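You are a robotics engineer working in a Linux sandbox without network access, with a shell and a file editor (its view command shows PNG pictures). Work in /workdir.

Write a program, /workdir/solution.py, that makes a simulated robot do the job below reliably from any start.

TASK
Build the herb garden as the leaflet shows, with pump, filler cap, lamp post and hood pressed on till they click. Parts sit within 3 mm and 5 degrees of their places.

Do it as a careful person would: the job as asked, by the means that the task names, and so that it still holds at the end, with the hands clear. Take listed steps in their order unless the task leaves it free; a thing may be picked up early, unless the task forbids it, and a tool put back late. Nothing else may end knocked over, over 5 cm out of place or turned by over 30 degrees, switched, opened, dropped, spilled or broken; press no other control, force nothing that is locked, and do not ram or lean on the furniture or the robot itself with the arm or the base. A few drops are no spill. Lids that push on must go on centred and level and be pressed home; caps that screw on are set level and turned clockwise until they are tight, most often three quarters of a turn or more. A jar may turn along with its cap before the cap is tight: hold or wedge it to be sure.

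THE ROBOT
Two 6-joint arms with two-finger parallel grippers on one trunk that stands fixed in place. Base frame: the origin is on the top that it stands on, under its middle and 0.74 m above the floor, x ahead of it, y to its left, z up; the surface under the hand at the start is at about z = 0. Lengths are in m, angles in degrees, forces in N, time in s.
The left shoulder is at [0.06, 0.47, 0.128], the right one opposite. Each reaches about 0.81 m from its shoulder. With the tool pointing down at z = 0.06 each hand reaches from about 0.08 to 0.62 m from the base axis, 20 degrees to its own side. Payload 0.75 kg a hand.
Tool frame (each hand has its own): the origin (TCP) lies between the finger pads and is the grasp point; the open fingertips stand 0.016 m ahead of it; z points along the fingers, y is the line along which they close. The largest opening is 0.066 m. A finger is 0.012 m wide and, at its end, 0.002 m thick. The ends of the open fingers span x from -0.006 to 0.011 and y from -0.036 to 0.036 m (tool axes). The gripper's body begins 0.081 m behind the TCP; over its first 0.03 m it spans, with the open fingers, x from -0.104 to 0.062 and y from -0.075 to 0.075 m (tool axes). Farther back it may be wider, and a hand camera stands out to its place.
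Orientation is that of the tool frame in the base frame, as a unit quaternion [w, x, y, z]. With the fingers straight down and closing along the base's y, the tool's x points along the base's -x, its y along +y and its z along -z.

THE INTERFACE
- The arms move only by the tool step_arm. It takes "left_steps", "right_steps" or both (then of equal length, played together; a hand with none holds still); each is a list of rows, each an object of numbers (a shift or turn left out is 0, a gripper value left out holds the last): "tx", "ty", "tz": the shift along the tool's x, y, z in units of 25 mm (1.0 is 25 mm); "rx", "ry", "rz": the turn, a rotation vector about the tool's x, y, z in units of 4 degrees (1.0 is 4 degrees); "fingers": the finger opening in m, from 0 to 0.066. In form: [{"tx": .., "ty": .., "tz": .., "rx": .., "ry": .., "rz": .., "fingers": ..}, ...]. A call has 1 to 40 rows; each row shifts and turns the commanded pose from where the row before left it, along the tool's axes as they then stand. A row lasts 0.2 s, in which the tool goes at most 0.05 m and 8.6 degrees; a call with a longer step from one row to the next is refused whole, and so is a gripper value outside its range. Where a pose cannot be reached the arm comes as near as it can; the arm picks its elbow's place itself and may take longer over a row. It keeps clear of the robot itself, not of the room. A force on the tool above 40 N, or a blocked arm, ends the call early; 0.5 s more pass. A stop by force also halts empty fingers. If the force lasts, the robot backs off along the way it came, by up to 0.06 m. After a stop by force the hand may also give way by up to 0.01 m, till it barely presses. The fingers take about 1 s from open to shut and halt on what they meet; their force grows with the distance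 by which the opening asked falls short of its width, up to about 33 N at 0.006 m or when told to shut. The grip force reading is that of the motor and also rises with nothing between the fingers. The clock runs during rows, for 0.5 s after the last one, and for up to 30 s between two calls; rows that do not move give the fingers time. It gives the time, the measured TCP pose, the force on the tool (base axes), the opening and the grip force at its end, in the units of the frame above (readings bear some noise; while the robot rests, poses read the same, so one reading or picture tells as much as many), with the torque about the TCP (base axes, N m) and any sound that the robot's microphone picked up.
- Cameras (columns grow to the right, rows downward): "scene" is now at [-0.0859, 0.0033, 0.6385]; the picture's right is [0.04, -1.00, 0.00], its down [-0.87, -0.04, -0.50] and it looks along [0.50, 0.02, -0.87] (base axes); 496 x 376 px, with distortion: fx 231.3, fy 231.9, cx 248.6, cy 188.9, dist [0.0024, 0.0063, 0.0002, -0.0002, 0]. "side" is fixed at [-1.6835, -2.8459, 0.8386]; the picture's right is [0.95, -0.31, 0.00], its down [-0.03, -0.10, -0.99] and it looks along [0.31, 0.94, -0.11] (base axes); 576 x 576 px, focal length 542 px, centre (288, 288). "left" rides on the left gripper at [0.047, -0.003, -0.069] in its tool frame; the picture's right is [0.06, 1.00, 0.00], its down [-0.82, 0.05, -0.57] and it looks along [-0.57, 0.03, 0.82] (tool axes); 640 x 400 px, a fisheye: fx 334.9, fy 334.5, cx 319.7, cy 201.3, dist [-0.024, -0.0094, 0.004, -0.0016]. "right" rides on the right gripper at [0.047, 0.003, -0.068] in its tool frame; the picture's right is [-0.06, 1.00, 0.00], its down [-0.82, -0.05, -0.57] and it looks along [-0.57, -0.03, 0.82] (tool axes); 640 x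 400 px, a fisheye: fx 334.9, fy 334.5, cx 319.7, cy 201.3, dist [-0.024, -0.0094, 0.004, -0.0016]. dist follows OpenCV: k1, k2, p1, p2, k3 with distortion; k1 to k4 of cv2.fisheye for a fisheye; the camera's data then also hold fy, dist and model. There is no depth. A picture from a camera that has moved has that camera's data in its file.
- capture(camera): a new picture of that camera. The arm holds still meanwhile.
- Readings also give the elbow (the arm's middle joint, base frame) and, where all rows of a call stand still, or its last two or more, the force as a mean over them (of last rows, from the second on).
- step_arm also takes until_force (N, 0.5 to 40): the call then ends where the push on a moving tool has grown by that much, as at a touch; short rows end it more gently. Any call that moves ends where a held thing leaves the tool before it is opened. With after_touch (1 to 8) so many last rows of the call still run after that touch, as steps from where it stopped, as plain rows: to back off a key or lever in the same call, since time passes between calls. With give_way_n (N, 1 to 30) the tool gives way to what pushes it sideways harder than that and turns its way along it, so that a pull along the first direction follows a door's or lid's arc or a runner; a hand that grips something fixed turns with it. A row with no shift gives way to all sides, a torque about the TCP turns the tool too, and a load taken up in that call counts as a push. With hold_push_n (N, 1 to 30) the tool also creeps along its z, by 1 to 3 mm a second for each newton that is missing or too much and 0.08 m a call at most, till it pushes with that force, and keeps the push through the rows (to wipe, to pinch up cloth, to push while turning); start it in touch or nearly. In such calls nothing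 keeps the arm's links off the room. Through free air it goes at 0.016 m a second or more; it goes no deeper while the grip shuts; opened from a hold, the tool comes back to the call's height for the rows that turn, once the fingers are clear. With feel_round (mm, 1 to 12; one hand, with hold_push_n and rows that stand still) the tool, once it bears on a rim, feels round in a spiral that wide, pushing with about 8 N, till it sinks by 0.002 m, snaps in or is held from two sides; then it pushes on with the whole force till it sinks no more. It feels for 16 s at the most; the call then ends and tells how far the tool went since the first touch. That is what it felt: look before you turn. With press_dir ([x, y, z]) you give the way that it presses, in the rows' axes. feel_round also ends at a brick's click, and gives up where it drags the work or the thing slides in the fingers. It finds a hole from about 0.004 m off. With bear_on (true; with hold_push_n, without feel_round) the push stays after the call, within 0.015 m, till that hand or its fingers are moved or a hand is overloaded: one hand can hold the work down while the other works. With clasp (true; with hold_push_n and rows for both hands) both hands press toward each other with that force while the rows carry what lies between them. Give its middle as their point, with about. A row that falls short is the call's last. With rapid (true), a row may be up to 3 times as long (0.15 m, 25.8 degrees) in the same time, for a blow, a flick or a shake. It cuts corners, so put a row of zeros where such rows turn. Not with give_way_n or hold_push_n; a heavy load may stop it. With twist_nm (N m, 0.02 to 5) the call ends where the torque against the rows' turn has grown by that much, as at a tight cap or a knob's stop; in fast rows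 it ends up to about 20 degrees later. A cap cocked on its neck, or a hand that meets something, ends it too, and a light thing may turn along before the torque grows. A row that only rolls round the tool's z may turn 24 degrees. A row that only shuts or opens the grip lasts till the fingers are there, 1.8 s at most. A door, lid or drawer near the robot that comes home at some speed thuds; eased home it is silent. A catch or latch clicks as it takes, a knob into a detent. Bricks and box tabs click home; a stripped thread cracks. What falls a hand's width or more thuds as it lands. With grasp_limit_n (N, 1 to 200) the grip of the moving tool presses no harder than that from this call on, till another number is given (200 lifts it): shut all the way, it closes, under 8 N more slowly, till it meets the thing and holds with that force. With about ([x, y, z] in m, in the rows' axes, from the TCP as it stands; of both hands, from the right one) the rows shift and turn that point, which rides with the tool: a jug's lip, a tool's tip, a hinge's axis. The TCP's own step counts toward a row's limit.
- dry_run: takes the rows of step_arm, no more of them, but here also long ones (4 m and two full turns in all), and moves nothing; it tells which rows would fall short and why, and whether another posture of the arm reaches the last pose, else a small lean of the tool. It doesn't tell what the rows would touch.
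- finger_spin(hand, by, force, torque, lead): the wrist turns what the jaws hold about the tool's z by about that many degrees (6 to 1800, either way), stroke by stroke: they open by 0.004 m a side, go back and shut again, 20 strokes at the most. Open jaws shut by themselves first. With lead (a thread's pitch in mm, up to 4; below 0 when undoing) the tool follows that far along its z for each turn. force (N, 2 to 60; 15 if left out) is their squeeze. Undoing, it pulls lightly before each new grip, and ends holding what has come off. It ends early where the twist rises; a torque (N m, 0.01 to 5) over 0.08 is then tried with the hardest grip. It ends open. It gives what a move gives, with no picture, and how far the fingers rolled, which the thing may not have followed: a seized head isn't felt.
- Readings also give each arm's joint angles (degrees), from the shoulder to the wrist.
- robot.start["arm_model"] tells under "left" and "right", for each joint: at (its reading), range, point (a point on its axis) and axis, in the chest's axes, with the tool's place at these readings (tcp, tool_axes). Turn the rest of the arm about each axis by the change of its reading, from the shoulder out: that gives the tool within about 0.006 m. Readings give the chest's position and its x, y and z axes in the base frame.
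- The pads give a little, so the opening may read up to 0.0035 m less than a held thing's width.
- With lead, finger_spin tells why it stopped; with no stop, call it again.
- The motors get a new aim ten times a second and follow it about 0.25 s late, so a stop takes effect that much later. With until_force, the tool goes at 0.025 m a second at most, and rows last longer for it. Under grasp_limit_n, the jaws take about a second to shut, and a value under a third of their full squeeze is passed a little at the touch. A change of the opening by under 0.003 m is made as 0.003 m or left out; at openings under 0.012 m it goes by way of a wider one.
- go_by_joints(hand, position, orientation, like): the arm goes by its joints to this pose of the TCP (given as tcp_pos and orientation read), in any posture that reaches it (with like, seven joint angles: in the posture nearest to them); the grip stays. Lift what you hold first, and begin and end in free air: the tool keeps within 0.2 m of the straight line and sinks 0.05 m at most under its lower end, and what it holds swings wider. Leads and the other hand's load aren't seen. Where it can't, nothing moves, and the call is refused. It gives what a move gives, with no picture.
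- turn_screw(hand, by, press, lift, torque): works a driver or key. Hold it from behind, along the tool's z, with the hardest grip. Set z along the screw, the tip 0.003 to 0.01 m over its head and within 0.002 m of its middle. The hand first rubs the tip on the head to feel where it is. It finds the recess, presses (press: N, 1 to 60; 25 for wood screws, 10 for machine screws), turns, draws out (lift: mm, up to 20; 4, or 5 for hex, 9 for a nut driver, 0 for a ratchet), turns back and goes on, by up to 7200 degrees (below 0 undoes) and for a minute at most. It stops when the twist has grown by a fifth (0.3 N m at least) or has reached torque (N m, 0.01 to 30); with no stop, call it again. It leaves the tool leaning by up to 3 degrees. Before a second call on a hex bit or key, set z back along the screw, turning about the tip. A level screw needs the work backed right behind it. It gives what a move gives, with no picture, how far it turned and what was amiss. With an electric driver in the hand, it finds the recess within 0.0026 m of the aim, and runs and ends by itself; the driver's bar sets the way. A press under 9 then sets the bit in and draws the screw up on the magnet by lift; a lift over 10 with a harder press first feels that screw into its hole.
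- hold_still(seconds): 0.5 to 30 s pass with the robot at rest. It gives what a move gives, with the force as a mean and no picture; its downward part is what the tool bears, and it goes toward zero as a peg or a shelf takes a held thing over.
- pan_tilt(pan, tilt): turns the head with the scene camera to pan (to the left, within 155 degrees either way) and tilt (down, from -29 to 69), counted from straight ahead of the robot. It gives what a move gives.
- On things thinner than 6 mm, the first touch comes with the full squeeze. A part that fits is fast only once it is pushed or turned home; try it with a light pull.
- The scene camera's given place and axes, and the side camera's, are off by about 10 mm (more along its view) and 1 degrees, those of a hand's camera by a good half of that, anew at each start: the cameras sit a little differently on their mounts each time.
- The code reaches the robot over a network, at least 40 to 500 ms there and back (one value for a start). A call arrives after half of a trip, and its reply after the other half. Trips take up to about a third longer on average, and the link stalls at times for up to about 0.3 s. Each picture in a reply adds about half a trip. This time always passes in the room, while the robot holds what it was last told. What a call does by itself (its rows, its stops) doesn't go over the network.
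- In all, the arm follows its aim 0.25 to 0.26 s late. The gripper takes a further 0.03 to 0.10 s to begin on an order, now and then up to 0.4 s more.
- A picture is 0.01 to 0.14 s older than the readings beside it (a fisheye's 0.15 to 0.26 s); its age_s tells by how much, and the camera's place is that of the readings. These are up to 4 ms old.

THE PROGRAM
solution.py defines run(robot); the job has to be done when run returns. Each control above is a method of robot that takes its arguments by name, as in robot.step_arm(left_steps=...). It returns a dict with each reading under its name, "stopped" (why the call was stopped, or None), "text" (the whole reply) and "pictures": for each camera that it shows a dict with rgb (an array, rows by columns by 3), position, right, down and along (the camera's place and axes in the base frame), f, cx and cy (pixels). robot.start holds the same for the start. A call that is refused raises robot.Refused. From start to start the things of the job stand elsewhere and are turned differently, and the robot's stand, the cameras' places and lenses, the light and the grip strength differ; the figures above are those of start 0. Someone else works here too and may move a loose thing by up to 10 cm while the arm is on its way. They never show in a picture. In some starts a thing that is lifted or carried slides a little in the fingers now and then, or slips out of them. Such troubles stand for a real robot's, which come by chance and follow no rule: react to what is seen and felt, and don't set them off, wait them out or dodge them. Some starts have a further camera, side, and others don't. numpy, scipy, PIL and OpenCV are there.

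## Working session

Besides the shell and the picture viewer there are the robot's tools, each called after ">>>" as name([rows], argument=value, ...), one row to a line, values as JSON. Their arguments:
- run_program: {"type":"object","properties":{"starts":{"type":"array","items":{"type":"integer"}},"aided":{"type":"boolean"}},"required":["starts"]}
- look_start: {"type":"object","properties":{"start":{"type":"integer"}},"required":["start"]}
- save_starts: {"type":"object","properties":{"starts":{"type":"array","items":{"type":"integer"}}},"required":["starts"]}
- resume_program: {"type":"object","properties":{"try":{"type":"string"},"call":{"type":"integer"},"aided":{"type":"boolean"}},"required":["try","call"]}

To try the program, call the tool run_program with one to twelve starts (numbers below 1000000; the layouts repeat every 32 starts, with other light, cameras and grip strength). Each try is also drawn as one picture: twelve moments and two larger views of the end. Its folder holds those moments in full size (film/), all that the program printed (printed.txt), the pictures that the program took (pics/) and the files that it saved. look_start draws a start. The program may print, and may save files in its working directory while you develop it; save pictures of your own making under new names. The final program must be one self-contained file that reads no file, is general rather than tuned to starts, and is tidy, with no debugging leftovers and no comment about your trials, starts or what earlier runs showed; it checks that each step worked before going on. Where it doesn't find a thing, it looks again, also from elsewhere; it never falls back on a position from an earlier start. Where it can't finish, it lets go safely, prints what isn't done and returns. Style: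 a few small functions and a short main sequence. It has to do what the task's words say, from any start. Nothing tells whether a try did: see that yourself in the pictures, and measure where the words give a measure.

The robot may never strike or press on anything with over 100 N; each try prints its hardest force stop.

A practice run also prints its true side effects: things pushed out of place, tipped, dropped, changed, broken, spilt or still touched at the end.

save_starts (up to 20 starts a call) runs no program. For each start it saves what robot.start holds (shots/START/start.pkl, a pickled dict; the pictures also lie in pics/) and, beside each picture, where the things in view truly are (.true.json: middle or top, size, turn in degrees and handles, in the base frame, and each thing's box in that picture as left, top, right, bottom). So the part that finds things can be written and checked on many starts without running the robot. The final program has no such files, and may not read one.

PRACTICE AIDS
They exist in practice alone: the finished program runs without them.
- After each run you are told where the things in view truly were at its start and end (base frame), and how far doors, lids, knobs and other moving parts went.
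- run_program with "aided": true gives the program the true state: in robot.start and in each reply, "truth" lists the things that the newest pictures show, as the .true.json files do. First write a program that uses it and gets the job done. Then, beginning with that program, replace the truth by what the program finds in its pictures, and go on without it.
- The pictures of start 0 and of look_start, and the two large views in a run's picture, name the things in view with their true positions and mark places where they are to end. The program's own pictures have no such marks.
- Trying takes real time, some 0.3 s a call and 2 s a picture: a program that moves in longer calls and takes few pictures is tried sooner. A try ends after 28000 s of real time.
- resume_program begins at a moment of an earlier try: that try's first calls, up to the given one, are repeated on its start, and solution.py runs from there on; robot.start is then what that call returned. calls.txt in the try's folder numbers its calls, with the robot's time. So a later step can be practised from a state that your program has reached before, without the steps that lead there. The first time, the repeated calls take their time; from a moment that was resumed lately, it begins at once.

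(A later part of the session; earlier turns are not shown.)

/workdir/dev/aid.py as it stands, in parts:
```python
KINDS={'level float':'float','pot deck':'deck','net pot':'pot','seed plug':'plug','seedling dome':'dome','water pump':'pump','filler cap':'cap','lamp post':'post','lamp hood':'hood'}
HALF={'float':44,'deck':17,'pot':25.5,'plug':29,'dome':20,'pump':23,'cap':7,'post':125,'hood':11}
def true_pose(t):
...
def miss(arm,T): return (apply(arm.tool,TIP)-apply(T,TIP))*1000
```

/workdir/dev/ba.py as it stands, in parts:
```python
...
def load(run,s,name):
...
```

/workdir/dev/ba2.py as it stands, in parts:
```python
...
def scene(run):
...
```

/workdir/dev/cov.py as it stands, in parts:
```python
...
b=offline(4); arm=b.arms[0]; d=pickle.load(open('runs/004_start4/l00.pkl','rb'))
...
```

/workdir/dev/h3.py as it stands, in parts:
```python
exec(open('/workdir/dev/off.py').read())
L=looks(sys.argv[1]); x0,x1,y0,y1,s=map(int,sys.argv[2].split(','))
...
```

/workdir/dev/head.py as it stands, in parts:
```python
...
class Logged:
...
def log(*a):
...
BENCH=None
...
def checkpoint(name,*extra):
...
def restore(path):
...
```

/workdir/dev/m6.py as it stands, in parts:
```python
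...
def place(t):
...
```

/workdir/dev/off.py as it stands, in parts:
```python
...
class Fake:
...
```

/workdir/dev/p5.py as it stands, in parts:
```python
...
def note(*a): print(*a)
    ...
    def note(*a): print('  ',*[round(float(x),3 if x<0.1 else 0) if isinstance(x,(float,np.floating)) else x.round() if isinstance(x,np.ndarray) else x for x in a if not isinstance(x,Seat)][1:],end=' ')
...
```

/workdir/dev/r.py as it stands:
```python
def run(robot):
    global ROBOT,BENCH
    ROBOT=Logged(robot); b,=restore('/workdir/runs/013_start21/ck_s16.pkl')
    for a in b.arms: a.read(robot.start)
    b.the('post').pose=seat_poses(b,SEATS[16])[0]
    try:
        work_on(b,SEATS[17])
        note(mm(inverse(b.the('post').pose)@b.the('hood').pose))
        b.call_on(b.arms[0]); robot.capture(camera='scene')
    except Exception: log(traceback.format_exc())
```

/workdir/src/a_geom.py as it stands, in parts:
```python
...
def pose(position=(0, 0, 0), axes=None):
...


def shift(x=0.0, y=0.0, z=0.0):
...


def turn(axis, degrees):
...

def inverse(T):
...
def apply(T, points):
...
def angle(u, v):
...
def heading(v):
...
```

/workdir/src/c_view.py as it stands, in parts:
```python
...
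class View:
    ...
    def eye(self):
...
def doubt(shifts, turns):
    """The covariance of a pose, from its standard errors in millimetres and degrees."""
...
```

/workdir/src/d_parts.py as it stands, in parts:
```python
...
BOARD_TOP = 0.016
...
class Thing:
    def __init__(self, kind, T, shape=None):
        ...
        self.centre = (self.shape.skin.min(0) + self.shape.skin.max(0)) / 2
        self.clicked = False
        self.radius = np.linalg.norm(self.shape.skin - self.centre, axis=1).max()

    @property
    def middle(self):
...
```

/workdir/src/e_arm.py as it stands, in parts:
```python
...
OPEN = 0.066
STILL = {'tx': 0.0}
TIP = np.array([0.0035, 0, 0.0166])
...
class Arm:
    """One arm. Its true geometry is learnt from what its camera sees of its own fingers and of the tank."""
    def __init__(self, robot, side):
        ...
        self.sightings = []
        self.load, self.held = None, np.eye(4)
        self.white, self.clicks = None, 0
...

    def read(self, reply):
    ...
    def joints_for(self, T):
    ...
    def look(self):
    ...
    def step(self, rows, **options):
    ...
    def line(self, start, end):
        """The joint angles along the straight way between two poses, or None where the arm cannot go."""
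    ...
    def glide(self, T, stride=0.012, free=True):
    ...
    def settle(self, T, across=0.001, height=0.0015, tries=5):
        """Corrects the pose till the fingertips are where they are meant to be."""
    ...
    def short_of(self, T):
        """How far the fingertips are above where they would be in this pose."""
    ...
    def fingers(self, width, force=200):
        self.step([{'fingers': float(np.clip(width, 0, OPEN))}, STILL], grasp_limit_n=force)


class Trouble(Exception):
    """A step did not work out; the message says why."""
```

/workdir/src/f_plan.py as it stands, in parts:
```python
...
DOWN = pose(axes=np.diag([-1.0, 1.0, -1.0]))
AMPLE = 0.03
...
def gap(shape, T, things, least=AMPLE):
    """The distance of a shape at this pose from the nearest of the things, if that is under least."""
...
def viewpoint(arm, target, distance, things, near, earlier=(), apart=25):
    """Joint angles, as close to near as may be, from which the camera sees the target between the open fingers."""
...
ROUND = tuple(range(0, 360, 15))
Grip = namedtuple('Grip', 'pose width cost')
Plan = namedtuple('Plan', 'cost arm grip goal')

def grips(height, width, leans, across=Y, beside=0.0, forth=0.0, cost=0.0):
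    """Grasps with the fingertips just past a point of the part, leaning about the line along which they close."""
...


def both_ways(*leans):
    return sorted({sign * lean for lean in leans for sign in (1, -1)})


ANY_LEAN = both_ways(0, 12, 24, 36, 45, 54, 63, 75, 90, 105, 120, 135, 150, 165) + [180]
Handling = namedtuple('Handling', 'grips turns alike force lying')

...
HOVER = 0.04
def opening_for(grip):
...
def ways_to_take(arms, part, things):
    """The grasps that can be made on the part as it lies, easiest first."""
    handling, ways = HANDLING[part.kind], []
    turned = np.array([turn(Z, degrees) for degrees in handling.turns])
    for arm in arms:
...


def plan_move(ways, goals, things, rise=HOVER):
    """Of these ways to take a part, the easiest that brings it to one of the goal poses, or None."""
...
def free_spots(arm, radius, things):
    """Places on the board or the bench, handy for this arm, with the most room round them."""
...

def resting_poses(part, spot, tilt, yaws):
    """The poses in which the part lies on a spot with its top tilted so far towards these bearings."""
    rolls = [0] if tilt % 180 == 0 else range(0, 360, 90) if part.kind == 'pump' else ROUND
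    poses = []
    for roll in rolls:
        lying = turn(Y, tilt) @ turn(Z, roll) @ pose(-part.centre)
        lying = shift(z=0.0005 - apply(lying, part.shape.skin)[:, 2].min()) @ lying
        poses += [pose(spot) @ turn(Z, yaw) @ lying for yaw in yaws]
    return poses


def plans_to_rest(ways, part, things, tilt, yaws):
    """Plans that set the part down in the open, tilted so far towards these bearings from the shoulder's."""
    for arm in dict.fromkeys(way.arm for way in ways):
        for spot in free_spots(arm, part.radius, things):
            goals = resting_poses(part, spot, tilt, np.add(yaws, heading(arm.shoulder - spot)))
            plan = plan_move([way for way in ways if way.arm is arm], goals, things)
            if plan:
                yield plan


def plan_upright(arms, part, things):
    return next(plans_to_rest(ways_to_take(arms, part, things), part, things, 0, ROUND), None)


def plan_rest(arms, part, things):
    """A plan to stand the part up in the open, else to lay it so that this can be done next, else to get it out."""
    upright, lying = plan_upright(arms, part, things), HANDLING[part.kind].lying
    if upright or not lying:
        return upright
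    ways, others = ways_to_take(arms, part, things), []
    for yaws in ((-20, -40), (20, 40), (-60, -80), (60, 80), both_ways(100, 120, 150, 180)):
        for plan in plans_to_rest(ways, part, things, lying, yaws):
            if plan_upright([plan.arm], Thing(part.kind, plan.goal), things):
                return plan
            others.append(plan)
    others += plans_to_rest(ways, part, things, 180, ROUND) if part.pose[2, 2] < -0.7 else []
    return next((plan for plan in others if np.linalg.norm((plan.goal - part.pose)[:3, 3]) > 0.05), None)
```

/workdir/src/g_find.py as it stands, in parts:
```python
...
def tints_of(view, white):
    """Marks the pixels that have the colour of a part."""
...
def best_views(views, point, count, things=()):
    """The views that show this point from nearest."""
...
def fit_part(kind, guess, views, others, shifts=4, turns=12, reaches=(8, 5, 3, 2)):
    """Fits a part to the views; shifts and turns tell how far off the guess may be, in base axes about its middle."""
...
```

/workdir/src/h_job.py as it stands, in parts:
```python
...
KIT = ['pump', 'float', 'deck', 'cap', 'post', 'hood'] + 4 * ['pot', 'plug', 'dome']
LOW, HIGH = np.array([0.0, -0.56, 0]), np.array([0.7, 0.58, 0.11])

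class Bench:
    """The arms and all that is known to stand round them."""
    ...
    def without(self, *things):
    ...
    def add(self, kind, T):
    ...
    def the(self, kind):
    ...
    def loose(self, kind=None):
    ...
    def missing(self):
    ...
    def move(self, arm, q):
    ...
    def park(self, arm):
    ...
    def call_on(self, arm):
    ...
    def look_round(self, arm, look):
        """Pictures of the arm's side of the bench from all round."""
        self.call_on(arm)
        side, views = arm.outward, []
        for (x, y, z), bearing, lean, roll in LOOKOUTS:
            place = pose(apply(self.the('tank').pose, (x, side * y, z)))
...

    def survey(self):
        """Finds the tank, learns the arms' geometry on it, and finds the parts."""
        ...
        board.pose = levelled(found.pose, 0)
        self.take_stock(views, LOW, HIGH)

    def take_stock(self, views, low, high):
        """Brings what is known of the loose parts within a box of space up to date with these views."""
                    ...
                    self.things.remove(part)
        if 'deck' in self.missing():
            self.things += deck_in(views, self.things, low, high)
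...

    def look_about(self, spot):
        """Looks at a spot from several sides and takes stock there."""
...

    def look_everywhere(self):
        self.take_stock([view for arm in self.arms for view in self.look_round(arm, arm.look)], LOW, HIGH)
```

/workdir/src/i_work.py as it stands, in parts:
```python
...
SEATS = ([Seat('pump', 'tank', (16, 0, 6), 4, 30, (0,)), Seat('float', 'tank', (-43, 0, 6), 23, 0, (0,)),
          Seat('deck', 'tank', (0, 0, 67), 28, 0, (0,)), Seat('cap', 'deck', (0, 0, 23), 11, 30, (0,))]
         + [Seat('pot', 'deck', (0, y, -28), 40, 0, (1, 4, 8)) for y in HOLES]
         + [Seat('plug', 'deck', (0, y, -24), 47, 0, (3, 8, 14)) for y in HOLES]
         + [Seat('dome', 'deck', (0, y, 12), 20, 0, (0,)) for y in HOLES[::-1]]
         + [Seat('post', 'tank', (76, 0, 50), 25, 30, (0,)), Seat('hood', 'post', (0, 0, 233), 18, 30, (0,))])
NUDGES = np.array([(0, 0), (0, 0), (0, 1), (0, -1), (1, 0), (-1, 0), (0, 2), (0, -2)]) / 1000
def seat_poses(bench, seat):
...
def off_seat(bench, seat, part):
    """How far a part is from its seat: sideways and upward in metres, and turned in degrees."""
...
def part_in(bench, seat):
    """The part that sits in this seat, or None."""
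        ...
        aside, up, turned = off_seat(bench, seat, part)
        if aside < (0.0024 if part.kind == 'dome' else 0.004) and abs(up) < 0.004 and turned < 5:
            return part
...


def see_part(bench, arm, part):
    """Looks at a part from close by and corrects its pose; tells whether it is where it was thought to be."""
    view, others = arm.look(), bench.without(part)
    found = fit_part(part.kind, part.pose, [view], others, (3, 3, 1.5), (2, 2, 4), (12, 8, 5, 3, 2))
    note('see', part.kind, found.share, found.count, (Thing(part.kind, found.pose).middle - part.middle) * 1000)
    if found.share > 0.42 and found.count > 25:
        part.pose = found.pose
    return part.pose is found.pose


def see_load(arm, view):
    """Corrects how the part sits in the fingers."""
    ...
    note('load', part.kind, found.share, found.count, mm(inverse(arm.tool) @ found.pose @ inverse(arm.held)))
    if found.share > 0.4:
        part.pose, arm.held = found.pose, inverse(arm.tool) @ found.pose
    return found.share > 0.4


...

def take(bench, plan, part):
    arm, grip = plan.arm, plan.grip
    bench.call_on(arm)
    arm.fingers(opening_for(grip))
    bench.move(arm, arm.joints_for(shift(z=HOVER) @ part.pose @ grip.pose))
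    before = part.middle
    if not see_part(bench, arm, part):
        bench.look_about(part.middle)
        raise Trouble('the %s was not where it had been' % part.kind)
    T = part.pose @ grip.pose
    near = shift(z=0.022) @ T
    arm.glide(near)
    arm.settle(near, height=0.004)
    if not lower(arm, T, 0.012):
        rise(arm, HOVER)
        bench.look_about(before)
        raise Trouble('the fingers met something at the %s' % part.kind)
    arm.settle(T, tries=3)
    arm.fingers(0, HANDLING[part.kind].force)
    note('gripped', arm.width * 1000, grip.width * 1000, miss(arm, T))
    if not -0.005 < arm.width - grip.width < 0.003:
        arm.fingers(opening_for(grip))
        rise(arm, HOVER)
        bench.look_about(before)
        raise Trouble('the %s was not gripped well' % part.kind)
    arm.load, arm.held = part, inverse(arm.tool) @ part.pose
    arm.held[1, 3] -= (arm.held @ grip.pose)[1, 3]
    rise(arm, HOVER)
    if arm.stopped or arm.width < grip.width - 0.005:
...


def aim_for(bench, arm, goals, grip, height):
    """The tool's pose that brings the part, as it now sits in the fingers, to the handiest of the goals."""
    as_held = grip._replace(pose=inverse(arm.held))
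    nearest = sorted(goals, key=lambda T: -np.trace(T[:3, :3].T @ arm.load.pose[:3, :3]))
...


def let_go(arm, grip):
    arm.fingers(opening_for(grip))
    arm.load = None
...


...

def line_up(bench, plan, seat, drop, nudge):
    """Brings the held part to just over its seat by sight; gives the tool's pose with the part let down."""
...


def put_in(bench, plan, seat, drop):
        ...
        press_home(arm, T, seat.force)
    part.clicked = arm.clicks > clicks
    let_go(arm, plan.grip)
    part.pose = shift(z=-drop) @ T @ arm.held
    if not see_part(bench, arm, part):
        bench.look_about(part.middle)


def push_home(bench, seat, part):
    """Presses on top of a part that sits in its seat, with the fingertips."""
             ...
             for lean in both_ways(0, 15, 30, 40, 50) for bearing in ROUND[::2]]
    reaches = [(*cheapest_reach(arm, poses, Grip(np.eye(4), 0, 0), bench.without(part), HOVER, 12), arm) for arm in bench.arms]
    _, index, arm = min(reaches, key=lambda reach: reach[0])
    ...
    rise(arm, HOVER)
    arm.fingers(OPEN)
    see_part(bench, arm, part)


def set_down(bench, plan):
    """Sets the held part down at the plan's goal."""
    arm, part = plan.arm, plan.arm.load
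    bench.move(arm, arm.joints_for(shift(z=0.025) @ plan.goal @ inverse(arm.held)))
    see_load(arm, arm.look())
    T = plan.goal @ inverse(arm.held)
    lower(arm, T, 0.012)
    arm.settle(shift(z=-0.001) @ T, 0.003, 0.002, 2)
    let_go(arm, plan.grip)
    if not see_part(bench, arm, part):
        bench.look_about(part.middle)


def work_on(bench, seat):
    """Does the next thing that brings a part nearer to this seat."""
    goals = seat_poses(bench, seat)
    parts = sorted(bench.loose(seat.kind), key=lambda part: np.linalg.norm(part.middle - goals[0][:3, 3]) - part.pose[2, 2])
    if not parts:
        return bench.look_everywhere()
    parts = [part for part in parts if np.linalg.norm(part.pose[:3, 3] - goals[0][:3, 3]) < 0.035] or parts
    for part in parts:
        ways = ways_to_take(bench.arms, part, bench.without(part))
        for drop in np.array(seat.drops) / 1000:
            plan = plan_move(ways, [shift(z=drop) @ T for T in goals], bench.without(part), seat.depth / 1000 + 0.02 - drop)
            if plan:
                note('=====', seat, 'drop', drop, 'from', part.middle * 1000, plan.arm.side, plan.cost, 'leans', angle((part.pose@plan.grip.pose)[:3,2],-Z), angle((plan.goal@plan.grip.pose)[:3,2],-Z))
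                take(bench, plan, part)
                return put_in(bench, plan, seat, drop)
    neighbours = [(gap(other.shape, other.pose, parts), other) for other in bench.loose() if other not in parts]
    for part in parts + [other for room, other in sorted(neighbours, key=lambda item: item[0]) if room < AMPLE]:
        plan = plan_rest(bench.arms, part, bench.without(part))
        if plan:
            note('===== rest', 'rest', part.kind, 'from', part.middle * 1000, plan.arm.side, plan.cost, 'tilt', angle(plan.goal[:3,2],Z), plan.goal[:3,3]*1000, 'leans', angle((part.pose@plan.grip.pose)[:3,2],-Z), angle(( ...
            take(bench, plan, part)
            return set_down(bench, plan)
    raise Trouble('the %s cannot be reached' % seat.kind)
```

View /workdir/tmp/a.png

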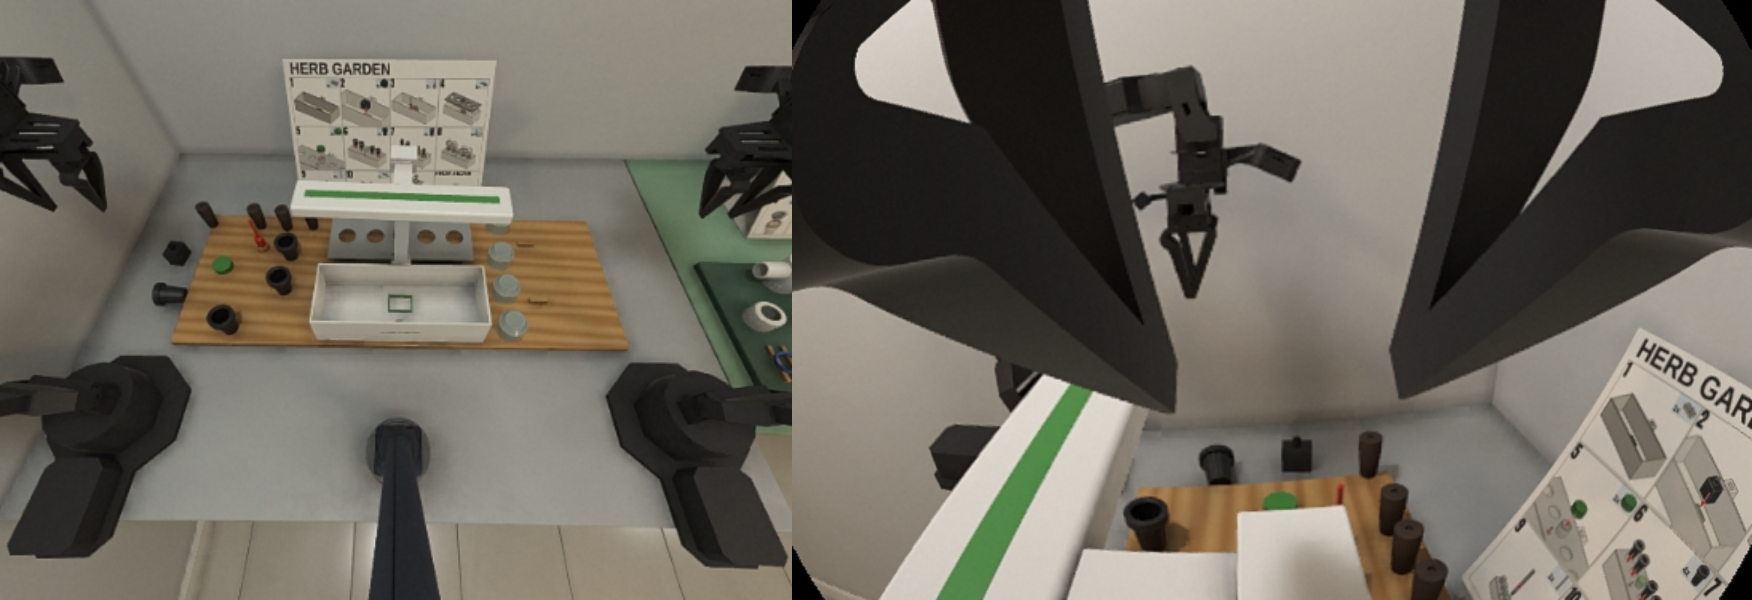

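```bash
cd /workdir; cp -r src tmp/src_c5a; python - <<'E'
import re
def sub(f,a,b):
    s=open(f).read(); assert a in s,(f,a); open(f,'w').write(s.replace(a,b))
def between(f,a,b,new):
    s=open(f).read(); i=s.index(a); j=s.index(b,i) if b else len(s); open(f,'w').write(s[:i]+new+s[j:])
F='src/f_plan.py'
between(F,'def grips(','def both_ways','''def grips(height, width, leans, bearings=(0,), cost=0.0):
    """Grasps with the fingertips just past a point of the part's upright, leaning about the line of closing."""
    return [Grip(shift(z=height / 1000) @ turn(Z, bearing) @ turn(Y, lean) @ DOWN @ pose(0.004 * Z - TIP), width / 1000, cost)
            for bearing in bearings for lean in leans]


''')
between(F,"Handling = namedtuple","HOVER = ",'''Handling = namedtuple('Handling', 'grips alike force rests')

# For each kind: its grasps, the turns about its upright that leave it looking the same, the grip force,
# and the tilts at which it can be set down.
HANDLING = {
    'pump': Handling(grips(21, 40, ANY_LEAN) + grips(12, 40, ANY_LEAN, cost=0.5) + grips(19, 30, ANY_LEAN, [90], 0.3),
                     (0, 180), 200, (0, 90)),
    'float': Handling(grips(78, 6, ANY_LEAN) + grips(24, 18, ANY_LEAN, cost=1), ROUND, 200, (0, 90)),
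    'deck': Handling(grips(24, 32, both_ways(0, 15, 22, 30, 38), ROUND), (0,), 200, (0,)),
    'cap': Handling(grips(9.5, 39, ANY_LEAN) + grips(4.5, 39, ANY_LEAN, cost=0.5), ROUND, 200, (0, 90)),
    'pot': Handling(grips(47, 47, ANY_LEAN) + grips(20, 33, ANY_LEAN, cost=1), ROUND, 15, (0, 78)),
    'plug': Handling(grips(50, 28.4, ANY_LEAN) + grips(30, 26, ANY_LEAN, cost=1), ROUND, 6, (0, 87)),
    'dome': Handling(grips(19, 54, ANY_LEAN), ROUND, 10, (0, 90)),
    'post': Handling(grips(140, 24, (55, 62, 70)) + grips(140, 14, (55, 62, 70), [90]), (0, 180), 200, (90,)),
    'hood': Handling(grips(21.5, 26, both_ways(0, 20, 32, 38, 44, 50), (90, 270)), (0,), 200, (0,)),
}
''')
sub(F,"for degrees in handling.turns]","for degrees in handling.alike]")
between(F,"def resting_poses",None,'''def resting_poses(part, spot, tilt, yaws):
    """The poses in which the part lies on a spot with its top tilted so far towards these bearings."""
    rolls = [0] if tilt % 180 == 0 else range(0, 360, 90) if part.kind == 'pump' else HANDLING[part.kind].alike
    poses = []
    for roll in rolls:
        lying = turn(Y, tilt) @ turn(Z, roll) @ pose(-part.centre)
        lying = shift(z=0.0005 - apply(lying, part.shape.skin)[:, 2].min()) @ lying
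        poses += [pose(spot) @ turn(Z, yaw) @ lying for yaw in yaws]
    return poses


def plans_to_rest(ways, part, things, tilt, yaws=ROUND):
    """Plans that set the part down in the open, tilted so far towards these bearings from the shoulder's."""
    for arm in dict.fromkeys(way.arm for way in ways):
        for spot in free_spots(arm, min(part.radius, 0.06), things):
            goals = resting_poses(part, spot, tilt, np.add(yaws, heading(arm.shoulder - spot)))
            if part.radius > 0.06:
                goals = [T for T in goals if gap(part.shape, shift(z=0.01) @ T, things) > 0.008]
            plan = goals and plan_move([way for way in ways if way.arm is arm], goals, things)
            if plan:
                yield plan


def plan_rest(ways, part, things, goals):
    """A plan to set the part down so that it can go on to a goal, or at least be stood up; else to get it out."""
    tilts, others = HANDLING[part.kind].rests, []
    sectors = (-20, -40), (20, 40), (-60, -80), (60, 80), (100, 120, 140), (-100, -120, -140), (-160, 160, 180)
    for tilt in tilts:
        for yaws in sectors if tilt or len(tilts) == 1 else [ROUND]:
            for plan in plans_to_rest(ways, part, things, tilt, yaws):
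                after = ways_to_take([plan.arm], Thing(part.kind, plan.goal), things)
                if not goals or plan_move(after, goals, things) or tilt != tilts[0] and any(plans_to_rest(after, part, things, 0)):
                    return plan
                others.append(plan)
    others += plans_to_rest(ways, part, things, 180) if part.pose[2, 2] < -0.7 else []
    return next((plan for plan in others if np.linalg.norm((plan.goal - part.pose)[:3, 3]) > 0.05), None)
''')
H='src/h_job.py'
sub(H,"np.array([0.7, 0.58, 0.11])","np.array([0.7, 0.58, 0.16])")
sub(H,"        self.take_stock(views, LOW, HIGH)\n","        self.take_stock(views, LOW, HIGH - 0.05 * Z)\n")
between(H,"    def take_stock","        if 'deck' in",'''    def take_stock(self, views, low, high, doubted=None):
        """Brings what is known of the loose parts within a box of space up to date with these views."""
        for part in self.loose():
            near = best_views(views, part.middle, 5, self.things)
            if part is doubted or len(near) > 1 and (part.middle > low)[:2].all() and (part.middle < high)[:2].all():
                found = fit_part(part.kind, part.pose, near, self.without(part), 3, 5)
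                note('stock', part.kind, part.middle * 1000, len(near), found.share, found.count, (Thing(part.kind, found.pose).middle - part.middle) * 1000)
                part.pose = found.pose
                if found.share < 0.42:
                    self.things.remove(part)
''')
between(H,"    def look_about","    def look_everywhere",'''    def look_for(self, part):
        """Looks from several sides at where a part should be and takes stock there, or else everywhere."""
        spot, views = np.r_[part.middle[:2], min(part.middle[2], 0.1)], []
        arm = min(self.arms, key=lambda arm: np.linalg.norm(arm.shoulder - spot))
        self.call_on(arm)
        arm.fingers(OPEN)
        for _ in range(6):
            q = viewpoint(arm, spot, 0.25, self.things, arm.q, views)
            if q is not None:
                self.move(arm, q)
                views.append(arm.look())
                views[-1].tints = tints_of(views[-1], arm.white)
        self.take_stock(views, spot - 0.14, spot + 0.14, part)
        note('look_for', part.kind, len(views), self.missing())
        if self.missing():
            self.look_everywhere()

''')
sub(H,"        self.call_on(arm)\n        side, views","        self.call_on(arm)\n        arm.fingers(OPEN)\n        side, views")
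E='src/e_arm.py'
sub(E,"self.load, self.held = None, np.eye(4)","self.load, self.grip, self.held = None, None, np.eye(4)")
sub(E,'''        self.step([{'fingers': float(np.clip(width, 0, OPEN))}, STILL], grasp_limit_n=force)
''','''        if abs(self.width - width) > 0.001:
            self.step([{'fingers': width}, STILL], grasp_limit_n=force)

    def has_hold(self):
        return self.width > max(0.002, self.grip.width - 0.006)
''')
W='src/i_work.py'
sub(W,"(0, 0, 233), 18, 30","(0, 0, 235), 16, 30")
between(W,"def see_part","def see_load",'''def see_part(bench, arm, part):
    """Looks at a part from close by and corrects its pose; tells whether it is where it was thought to be."""
    view, others = arm.look(), bench.without(part)
    found = fit_part(part.kind, part.pose, [view], others, (3, 3, 1.5), (2, 2, 4), (12, 8, 5, 3, 2))
    note('see', part.kind, found.share, found.count, (Thing(part.kind, found.pose).middle - part.middle) * 1000)
    if found.share > 0.42 and found.count > 25:
        part.pose = found.pose
    return part.pose is found.pose


''')
sub(W,'''    if found.share > 0.4:
        part.pose, arm.held = found.pose, inverse(arm.tool) @ found.pose
    return found.share > 0.4
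''','''    if found.share > 0.4:
        part.pose, arm.held = found.pose, inverse(arm.tool) @ found.pose
    return found.share > 0.4 and arm.has_hold()
''')
between(W,"def take(","def aim_for",'''def take(bench, plan, part):
    arm, grip = plan.arm, plan.grip
    bench.call_on(arm)
    arm.fingers(opening_for(grip))
    bench.move(arm, arm.joints_for(shift(z=HOVER) @ part.pose @ grip.pose))
    if not see_part(bench, arm, part):
        raise Trouble('the %s is not where it was' % part.kind, part)
    T = part.pose @ grip.pose
    arm.glide(shift(z=0.022) @ T)
    arm.settle(shift(z=0.022) @ T, height=0.004)
    if not lower(arm, T, 0.012):
        rise(arm, HOVER)
        raise Trouble('the fingers met something at the %s' % part.kind, part)
    arm.settle(T, tries=3)
    arm.fingers(0, HANDLING[part.kind].force)
    note('gripped', arm.width * 1000, grip.width * 1000, miss(arm, T))
    arm.grip = grip
    if not arm.has_hold() or arm.width > grip.width + 0.003:
        let_go(arm)
        raise Trouble('the %s was not gripped well' % part.kind, part)
    arm.load, arm.held = part, inverse(arm.tool) @ part.pose
    arm.held[1, 3] -= (arm.held @ grip.pose)[1, 3]
    rise(arm, HOVER)
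    if arm.stopped or not arm.has_hold():
        raise Trouble('the %s did not come along' % part.kind)


''')
sub(W,"def aim_for(bench, arm, goals, grip, height):","def aim_for(bench, arm, goals, height):")
sub(W,"as_held = grip._replace(pose=inverse(arm.held))","as_held = arm.grip._replace(pose=inverse(arm.held))")
sub(W,"def let_go(arm, grip):\n    arm.fingers(opening_for(grip))","def let_go(arm):\n    arm.fingers(opening_for(arm.grip))")
between(W,"def line_up","def push_home",'''def line_up(bench, arm, seat, drop, nudge):
    """Brings the held part to just over its seat by sight; gives the tool's pose with the part let down."""
    above = seat.depth / 1000 - drop + 0.005
    for tries in (2, 5):
        view = arm.look()
        if not see_load(arm, view):
            raise Trouble('the %s has shifted in the fingers' % seat.kind)
        see_base(bench, bench.the(seat.base), view)
        T = aim_for(bench, arm, [shift(*nudge, drop) @ goal for goal in seat_poses(bench, seat)], above)
        arm.glide(shift(z=above) @ T)
        arm.settle(shift(z=above) @ T, 0.0006, 0.002, tries)
        note('above', miss(arm, T))
    return T


def put_in(bench, plan, seat, drop):
    """Brings the held part over its seat, lines it up and lowers it in; where it lands on a rim it tries beside."""
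    arm, part, depth = plan.arm, plan.arm.load, seat.depth / 1000 - drop
    bench.move(arm, arm.joints_for(shift(z=depth + 0.02) @ plan.goal @ inverse(arm.held)))
    clicks = arm.clicks
    for nudge in NUDGES:
        T = line_up(bench, arm, seat, drop, nudge)
        down = lower(arm, shift(z=max(0, depth - 0.008)) @ T, 0.007) and lower(arm, T)
        if down or seat.force and arm.short_of(T) < depth / 2:
            break
        rise(arm, depth + 0.017 - arm.short_of(T))
    else:
        raise Trouble('the %s does not go in' % part.kind)
    if not arm.has_hold():
        raise Trouble('the %s slipped out' % part.kind)
    if seat.force and arm.clicks == clicks:
        press_home(arm, T, seat.force)
    part.clicked = bool(seat.force) and arm.clicks > clicks
    let_go(arm)
    part.pose = shift(z=-drop) @ T @ arm.held
    if not part.clicked and not see_part(bench, arm, part):
        bench.look_for(part)


''')
sub(W,'''    see_part(bench, arm, part)
    T = pose(apply(part.pose''','''    if not see_part(bench, arm, part):
        raise Trouble('the %s is not where it was' % part.kind, part)
    T = pose(apply(part.pose''')
sub(W,'''    arm.fingers(OPEN)
    see_part(bench, arm, part)
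''','''    arm.fingers(OPEN)
''')
sub(W,"    bench.call_on(arm)\n    bench.move(arm, arm.joints_for(shift(z=HOVER) @ poses[index]))","    bench.call_on(arm)\n    arm.fingers(0.04)\n    bench.move(arm, arm.joints_for(shift(z=HOVER) @ poses[index]))")
sub(W,"Grip(np.eye(4), 0, 0)","Grip(np.eye(4), 0.028, 0)")
between(W,"def set_down",None,'''def set_down(bench, plan):
    """Sets the held part down at the plan's goal."""
    arm, part = plan.arm, plan.arm.load
    bench.move(arm, arm.joints_for(shift(z=0.03) @ plan.goal @ inverse(arm.held)))
    see_load(arm, arm.look())
    T = aim_for(bench, arm, [plan.goal], 0.03)
    arm.glide(shift(z=0.02) @ T)
    if lower(arm, T, 0.01):
        arm.settle(shift(z=-0.001) @ T, 0.003, 0.002, 2)
    let_go(arm)
    if not see_part(bench, arm, part):
        bench.look_for(part)


def work_on(bench, seat):
    """Does the next thing that brings a part nearer to this seat."""
    goals = seat_poses(bench, seat)
    parts = sorted(bench.loose(seat.kind), key=lambda part: np.linalg.norm(part.middle - goals[0][:3, 3]) - part.pose[2, 2])
    if not parts:
        return bench.look_everywhere()
    parts = [part for part in parts if np.linalg.norm(part.pose[:3, 3] - goals[0][:3, 3]) < 0.035] or parts
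    for part in parts:
        ways = ways_to_take(bench.arms, part, bench.without(part))
        for drop in np.array(seat.drops) / 1000:
            plan = plan_move(ways, [shift(z=drop) @ T for T in goals], bench.without(part), seat.depth / 1000 + 0.02 - drop)
            if plan:
                note('=====', seat.kind, seat.place[1], 'drop', drop, 'from', part.middle * 1000, 'tilt', angle(part.pose[:3, 2], Z), plan.arm.side, plan.cost, 'leans', angle((part.pose @ plan.grip.pose)[:3, 2], -Z), angle((plan.goal @ plan.grip.pose)[:3, 2], -Z))
                take(bench, plan, part)
                return put_in(bench, plan, seat, drop)
    goals = [shift(z=seat.drops[-1] / 1000) @ T for T in goals]
    neighbours = [(gap(other.shape, other.pose, parts), other) for other in bench.loose() if other not in parts]
    for part in parts + [other for room, other in sorted(neighbours, key=lambda item: item[0]) if room < AMPLE]:
        things = bench.without(part)
        plan = plan_rest(ways_to_take(bench.arms, part, things), part, things, goals if part in parts else [])
        if plan:
            note('===== rest', part.kind, 'from', part.middle * 1000, 'tilt', angle(part.pose[:3, 2], Z), plan.arm.side, plan.cost, 'tilt', angle(plan.goal[:3, 2], Z), plan.goal[:3, 3] * 1000, 'leans', angle((part.pose @ plan.grip.pose)[:3, 2], -Z), angle((plan.goal @ plan.grip.pose)[:3, 2], -Z))
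            take(bench, plan, part)
            return set_down(bench, plan)
    raise Trouble('the %s cannot be reached' % seat.kind, parts[0])
''')
sub(E,'''    """A step did not work out; the message says why."""''','''    """A step did not work out; the message says why, and part is one whose place is now in doubt."""

    def __init__(self, message, part=None):
        super().__init__(message)
        self.part = part''')
open('src/j_main.py','w').write('''

# ---------------------------------------------------------------- the job

def put_away(bench, arm):
    """Frees a hand: sets down what it still holds, or looks for what it has lost."""
    part = arm.load
    arm.step([STILL] * 6)
    if not arm.has_hold():
        let_go(arm)
        return bench.look_for(part)
    see_load(arm, arm.look())
    way, things = Plan(0, arm, arm.grip._replace(pose=inverse(arm.held)), None), bench.without(part)
    for tilt in HANDLING[part.kind].rests + (180,):
        for plan in plans_to_rest([way], part, things, tilt):
            return set_down(bench, plan)
    raise Trouble('there is no place for the %s' % part.kind)


def drop_off(arm):
    """Lowers what the hand holds till it bears on something, and lets go."""
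    for _ in range(40):
        T = shift(z=-0.01) @ arm.tool
        if arm.line(arm.tool, T) is None or not lower(arm, T):
            break
    let_go(arm)


def next_step(bench, seat, doubted):
    """Does what is most pressing: frees a hand, looks for a part, presses one home, or fetches one."""
    for arm in bench.arms:
        if arm.load:
            return put_away(bench, arm)
    if doubted in bench.things:
        return bench.look_for(doubted)
    part = part_in(bench, seat)
    return push_home(bench, seat, part) if part else work_on(bench, seat)


def fill(bench, seat):
    """Works at a seat till its part is in it; tells whether it is."""
    doubted = None
    for _ in range(14):
        try:
            next_step(bench, seat, doubted)
            doubted = None
        except (Trouble, bench.robot.Refused) as trouble:
            note('TROUBLE', str(trouble))
            doubted = getattr(trouble, 'part', None)
            continue
        part = part_in(bench, seat)
        review(bench, seat)
        if part and (part.clicked or not seat.force):
            if part.clicked:
                part.pose = max(seat_poses(bench, seat), key=lambda T: T[:3, 0] @ part.pose[:3, 0])
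            bench.built.append(part)
            return True
    return False


def stand_back(bench):
    for arm in bench.arms:
        try:
            if arm.load:
                drop_off(arm)
            bench.park(arm)
        except (Trouble, bench.robot.Refused):
            rise(arm, 0.1)


def run(robot):
    bench, todo = Bench(robot), list(SEATS)
    try:
        bench.survey()
        while todo and fill(bench, todo[0]):
            todo.pop(0)
    except (Trouble, robot.Refused) as trouble:
        print('Stopped:', trouble)
    stand_back(bench)
    print('Not done: ' + ', '.join(seat.kind for seat in todo) if todo else 'The herb garden is built.')
''')
E
cat > dev/x5.py <<'E'
def review(b,seat):
    for p in b.loose(seat.kind):
        o=off_seat(b,seat,p)
        if o[0]<0.03: note('off seat',p.kind,o[0]*1000,o[1]*1000,o[2],p.clicked)
def say_parts(b):
    for p in b.loose(): log('   part',p.kind,p.middle*1000,'tilt %.0f'%angle(p.pose[:3,2],Z),'yaw %.0f'%heading(p.pose[:3,0]))
    log('MISSING',b.missing())
def go(b,first):
    try:
        for i in range(first,len(SEATS)):
            if not fill(b,SEATS[i]): log('GAVE UP',i,SEATS[i].kind); break
            checkpoint('s%d'%i)
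        else: log('DONE')
        stand_back(b)
    except Exception: log(traceback.format_exc())
    log('cpu %.0f'%time.process_time())
def fresh(robot):
    global ROBOT,BENCH
    ROBOT=Logged(robot); BENCH=b=Bench(ROBOT)
    try: b.survey()
    except Exception: return log(traceback.format_exc())
    say_parts(b); checkpoint('s-1'); go(b,0)
def resumed(robot,run,i):
    global ROBOT
    ROBOT=Logged(robot); b,=restore('/workdir/runs/%s/ck_s%d.pkl'%(run,i))
    for a in b.arms: a.read(robot.start)
    go(b,i+1)
run=fresh
E
cat > dev/mk <<'E'
#!/bin/bash
# mk            -> fresh logged build;  mk RUN i -> resume after seat i
cd /workdir; if [ -n "$1" ]; then echo "def run(robot): resumed(robot,'$1',$2)" > dev/r.py; grep "CHECKPOINT s$2\$" runs/$1/log.txt; else : > dev/r.py; fi
dev/build.sh dev/head.py dev/aid.py dev/x5.py dev/r.py
E
chmod +x dev/mk; dev/mk; cat dev/p5.py; grep -n "look_about\|\.lying\|plan_upright" src/*.py
```

```text
1820 solution.py
# offline plan test on finder output
exec(open("/workdir/dev/p2.py").read().rsplit("if __name__",1)[0])
def note(*a): print(*a)
def take(b,plan,part): plan.arm.load=part
def put_in(b,plan,seat,drop): plan.arm.load.pose=shift(z=-drop)@plan.goal; plan.arm.load=None
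def set_down(b,plan): plan.arm.load.pose=plan.goal; plan.arm.load=None
for run in sys.argv[1:]:
    c='tmp/things_%s.pkl'%run
    if not glob.glob(c):
        views,things,T=dataset(run); things+=deck_in(views,things,LOW,HIGH); things+=parts_in(views,things,W,LOW,HIGH); pickle.dump([(t.kind,t.pose) for t in things if t.kind!='fixed'],open(c,'wb'))
    b=Bench(Fake(int(run.split('start')[1])))
    for k,T in pickle.load(open(c,'rb')): b.add(k,T)
    b.built=[b.the('tank')]
    def note(*a): print('  ',*[round(float(x),3 if x<0.1 else 0) if isinstance(x,(float,np.floating)) else x.round() if isinstance(x,np.ndarray) else x for x in a if not isinstance(x,Seat)][1:],end=' ')
    for seat in SEATS[:12]:
        for k in range(4):
            t0=time.time(); print(seat.kind,end='')
            try: work_on(b,seat)
            except Trouble as e: print(e); break
            print('%.1fs'%(time.time()-t0))
            p=part_in(b,seat)
            if p: b.built.append(p); break
```

```bash
cd /workdir; cat > dev/ed.py <<'E'
def sub(f,a,b,n=None):
    import glob
    f=glob.glob('/workdir/src/%s_*.py'%f)[0] if len(f)==1 else f
    s=open(f).read(); assert a in s,(f,a); assert n or s.count(a)==1,(f,a,s.count(a)); open(f,'w').write(s.replace(a,b))
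def between(f,a,b,new):
    import glob
    f=glob.glob('/workdir/src/%s_*.py'%f)[0] if len(f)==1 else f
    s=open(f).read(); i=s.index(a); j=s.index(b,i) if b else len(s); open(f,'w').write(s[:i]+new+s[j:])
E
python - <<'E'
exec(open('/workdir/dev/ed.py').read())
between('e','    """A step did not work out',None,'    """A step did not work out; the message says why."""\n')
sub('d',"        self.clicked = False\n","")
sub('d',"- self.centre, axis=1).max()\n","- self.centre, axis=1).max()\n        self.clicked = self.in_doubt = False\n")
sub('h',"low, high, doubted=None","low, high, sought=None")
sub('h',"part is doubted or","part is sought or")
sub('h',"                part.pose = found.pose\n","                part.pose, part.in_doubt = found.pose, False\n")
sub('i',"% part.kind, part)","% part.kind)",9)
sub('i',"    raise Trouble('the %s cannot be reached' % seat.kind, parts[0])","    parts[0].in_doubt = True\n    raise Trouble('the %s cannot be reached' % seat.kind)")
sub('i','''    if found.share > 0.42 and found.count > 25:
        part.pose = found.pose
    return part.pose is found.pose
''','''    part.in_doubt = found.share < 0.42 or found.count < 25
    if not part.in_doubt:
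        part.pose = found.pose
    return not part.in_doubt
''')
sub('i',"    T = part.pose @ grip.pose\n","    T, part.in_doubt = part.pose @ grip.pose, True\n")
sub('i','''    part.clicked = bool(seat.force) and arm.clicks > clicks
    let_go(arm)
    part.pose = shift(z=-drop) @ T @ arm.held
    if not part.clicked and not see_part(bench, arm, part):
        bench.look_for(part)
''','''    part.clicked = bool(seat.force) and arm.clicks > clicks
    let_go(arm)
    part.pose = shift(z=-drop) @ T @ arm.held
    see_part(bench, arm, part)
''')
sub('i','''    if not see_part(bench, arm, part):
        bench.look_for(part)
''','''    see_part(bench, arm, part)
''')
sub('i','''    part.clicked = arm.clicks > clicks
    rise(arm, HOVER)
    arm.fingers(OPEN)
''','''    part.clicked = arm.clicks > clicks
    rise(arm, HOVER)
    arm.fingers(0.04)
    see_part(bench, arm, part)
''')
sub('i',"        if aside < (0.0024 if part.kind == 'dome' else 0.004) and abs(up) < 0.004 and turned < 5:",
"        near = aside < (0.0024 if part.kind == 'dome' else 0.004) and abs(up) < 0.004 and turned < 5\n        if part.clicked or near and not part.in_doubt:")
sub('j',"        let_go(arm)\n        return bench.look_for(part)\n","        return let_go(arm)\n")
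sub('j',"sets down what it still holds, or looks for what it has lost","sets down what it still holds")
sub('j',"def next_step(bench, seat, doubted):","def next_step(bench, seat):")
sub('j',"    if doubted in bench.things:\n        return bench.look_for(doubted)\n","    for part in bench.loose():\n        if part.in_doubt:\n            return bench.look_for(part)\n")
between('j',"    doubted = None\n    for _","        part = part_in(bench, seat)\n        review",'''    for _ in range(20):
        try:
            next_step(bench, seat)
        except (Trouble, bench.robot.Refused) as trouble:
            note('TROUBLE', str(trouble))
            print('Trying again:', trouble)
''')
E
cat > dev/p7.py <<'E'
# offline plan test on true layouts
exec(open('/workdir/dev/off.py').read()); exec(open('/workdir/dev/aid.py').read())
def take(b,plan,part):
    arm=plan.arm; b.call_on(arm); arm.width=opening_for(plan.grip); b.move(arm,arm.joints_for(shift(z=HOVER)@part.pose@plan.grip.pose)); arm.load=part; arm.held=inverse(plan.grip.pose); arm.width=plan.grip.width
def fin(b,arm,goal,h,drop):
    b.move(arm,arm.joints_for(shift(z=h)@goal@inverse(arm.held))); arm.load.pose=shift(z=-drop)@goal; arm.load=None; arm.q=arm.joints_for(shift(z=HOVER)@goal@inverse(arm.held)) if arm.joints_for(shift(z=HOVER)@goal@inverse(arm.held)) is not None else arm.q
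def put_in(b,plan,seat,drop): fin(b,plan.arm,plan.goal,seat.depth/1000-drop+0.02,drop)
def set_down(b,plan): fin(b,plan.arm,plan.goal,0.03,0)
def follow(s,path,*a,**k): s.q=path[-1]
Arm.follow=follow
HOODS={1:(0.3,-0.42,110),5:(0.36,-0.42,-140),8:(0.42,-0.42,-140),10:(0.45,-0.37,-105),11:(0.345,-0.39,-80),16:(0.33,-0.39,-100),17:(0.45,-0.40,-95),18:(0.42,-0.43,-60),20:(0.3,-0.41,-70),21:(0.31,-0.41,-53),28:(0.47,-0.4,-90),29:(0.345,-0.4,-90),31:(0.3,-0.41,-60)}
for s in map(int,sys.argv[1:]):
    truth=json.load(open(glob.glob(f'/workdir/shots/{s}/pics/*scene.true.json')[0])); truth=truth if isinstance(truth,list) else truth['things']
    b=Bench(Fake(s)); f=[t for t in truth if t['name']=='level float'][0]['centre']
    tank=b.add('tank',shift(f[0]-0.1553,f[1]-0.300,BOARD_TOP)); b.built=[tank]
    b.add('board',tank.pose@shift(0.0902,-0.0053,-BOARD_TOP)); b.add('leaflet',shift(0.52,tank.pose[1,3],0))
    for t in truth:
        if 'lamp' not in t['name']: b.add(*true_pose(t))
    b.add('stand',b.the('float').pose)
    b.add('post',shift(0.2195,tank.pose[1,3]-0.275,0.028)@turn(Y,90))
    x,y,yaw=HOODS.get(s,(0.345,-0.40+tank.pose[1,3],90)); b.add('hood',shift(x,y,0.018)@turn(Z,yaw)@shift(0.076))
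    out=[]; t0=time.process_time()
    def note(*a):
        if 'rest' in a[0]: out.append('rest-%s(%.0f>%.0f)'%(a[1],a[5],a[9]))
        elif a[10]>4: out.append('%s cost %.1f'%(a[1],a[10]))
    for seat in SEATS:
        for k in range(4):
            try: work_on(b,seat)
            except Trouble as e:
                out.append('!!'+str(e)); 
                for a in b.arms: a.load=None
                break
            except Exception as e: out.append('!!'+repr(e)); break
            p=part_in(b,seat)
            if p: b.built.append(p); break
        else: out.append('!!loop '+seat.kind)
        if out and out[-1].startswith('!!'): break
    print(s,b.missing(),'%.0fs'%(time.process_time()-t0),*out,flush=True)
E
(OMP_NUM_THREADS=1 python dev/p7.py $(seq 0 2 31) > tmp/p7a.txt 2>&1 &) ; OMP_NUM_THREADS=1 timeout 560 python dev/p7.py $(seq 1 2 31) > tmp/p7b.txt 2>&1; sort -n tmp/p7a.txt tmp/p7b.txt
```

```text
0 [] 43s rest-pump(90>90) rest-pump(90>0) rest-pot(180>78) pot cost 5.2 plug cost 5.2 plug cost 4.1 plug cost 4.9 !!no free way for the right arm
1 [] 47s rest-pump(90>90) rest-pump(90>0) !!no free way for the right arm
2 [] 42s rest-pump(90>90) rest-pump(90>0) !!no free way for the right arm
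3 [] 35s rest-pump(90>90) rest-pump(90>0) pot cost 5.0 !!no free way for the right arm
4 [] 35s rest-pump(90>90) rest-pump(90>0) !!no free way for the right arm
5 [] 52s rest-pump(90>0) rest-pot(180>78) pot cost 4.6 !!no free way for the right arm
6 [] 36s rest-pump(90>0) rest-pot(180>78) pot cost 4.6 !!no free way for the right arm
7 [] 49s rest-pump(90>90) rest-pump(90>0) rest-pot(79>78) pot cost 4.7 plug cost 4.7 rest-plug(86>87) !!no free way for the right arm
8 [] 46s rest-pump(90>90) rest-pump(90>0) rest-plug(86>0) rest-dome(126>90) post cost 4.2
9 [] 31s rest-pump(90>0) !!no free way for the right arm
10 [] 33s rest-pump(90>0) plug cost 5.4
11 [] 31s rest-pump(90>0) rest-pot(79>0) rest-hood(0>0) !!no free way for the right arm
12 [] 40s rest-pump(90>90) rest-pump(90>0) !!no free way for the right arm
13 [] 3s rest-pump(90>0) !!no free way for the left arm
14 [] 40s rest-pump(90>0) pot cost 5.6 !!no free way for the right arm
15 [] 30s rest-pump(90>0) !!no free way for the right arm
16 [] 39s rest-pump(90>90) rest-pump(90>0) rest-hood(0>0) !!no free way for the right arm
17 [] 57s rest-pump(90>90) rest-pump(90>0) rest-pot(77>78) pot cost 4.0 rest-pot(180>78) pot cost 4.0 plug cost 4.9 rest-hood(0>0) !!no free way for the right arm
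18 [] 43s rest-pump(90>0) !!no free way for the right arm
19 [] 38s rest-pump(90>0) pot cost 5.8 plug cost 5.6 plug cost 4.7 !!no free way for the right arm
20 [] 39s rest-pump(90>0) cap cost 4.4 pot cost 6.5 !!no free way for the right arm
21 [] 31s pot cost 5.3 !!no free way for the right arm
22 [] 29s rest-pump(90>0) !!no free way for the right arm
23 [] 35s rest-pump(90>0) rest-pot(180>78) pot cost 4.5 !!no free way for the right arm
24 [] 29s rest-pump(90>90) rest-pump(90>0) !!no free way for the right arm
25 [] 32s rest-pump(90>90) rest-pump(90>0) !!no free way for the right arm
26 [] 43s rest-pump(90>90) rest-pump(90>0) rest-pot(180>78) pot cost 4.6 !!no free way for the right arm
27 [] 30s rest-pump(90>0) !!no free way for the right arm
29 [] 40s rest-pump(90>90) rest-pump(90>0) rest-pot(180>78) pot cost 4.4 rest-hood(0>0) !!no free way for the right arm
```

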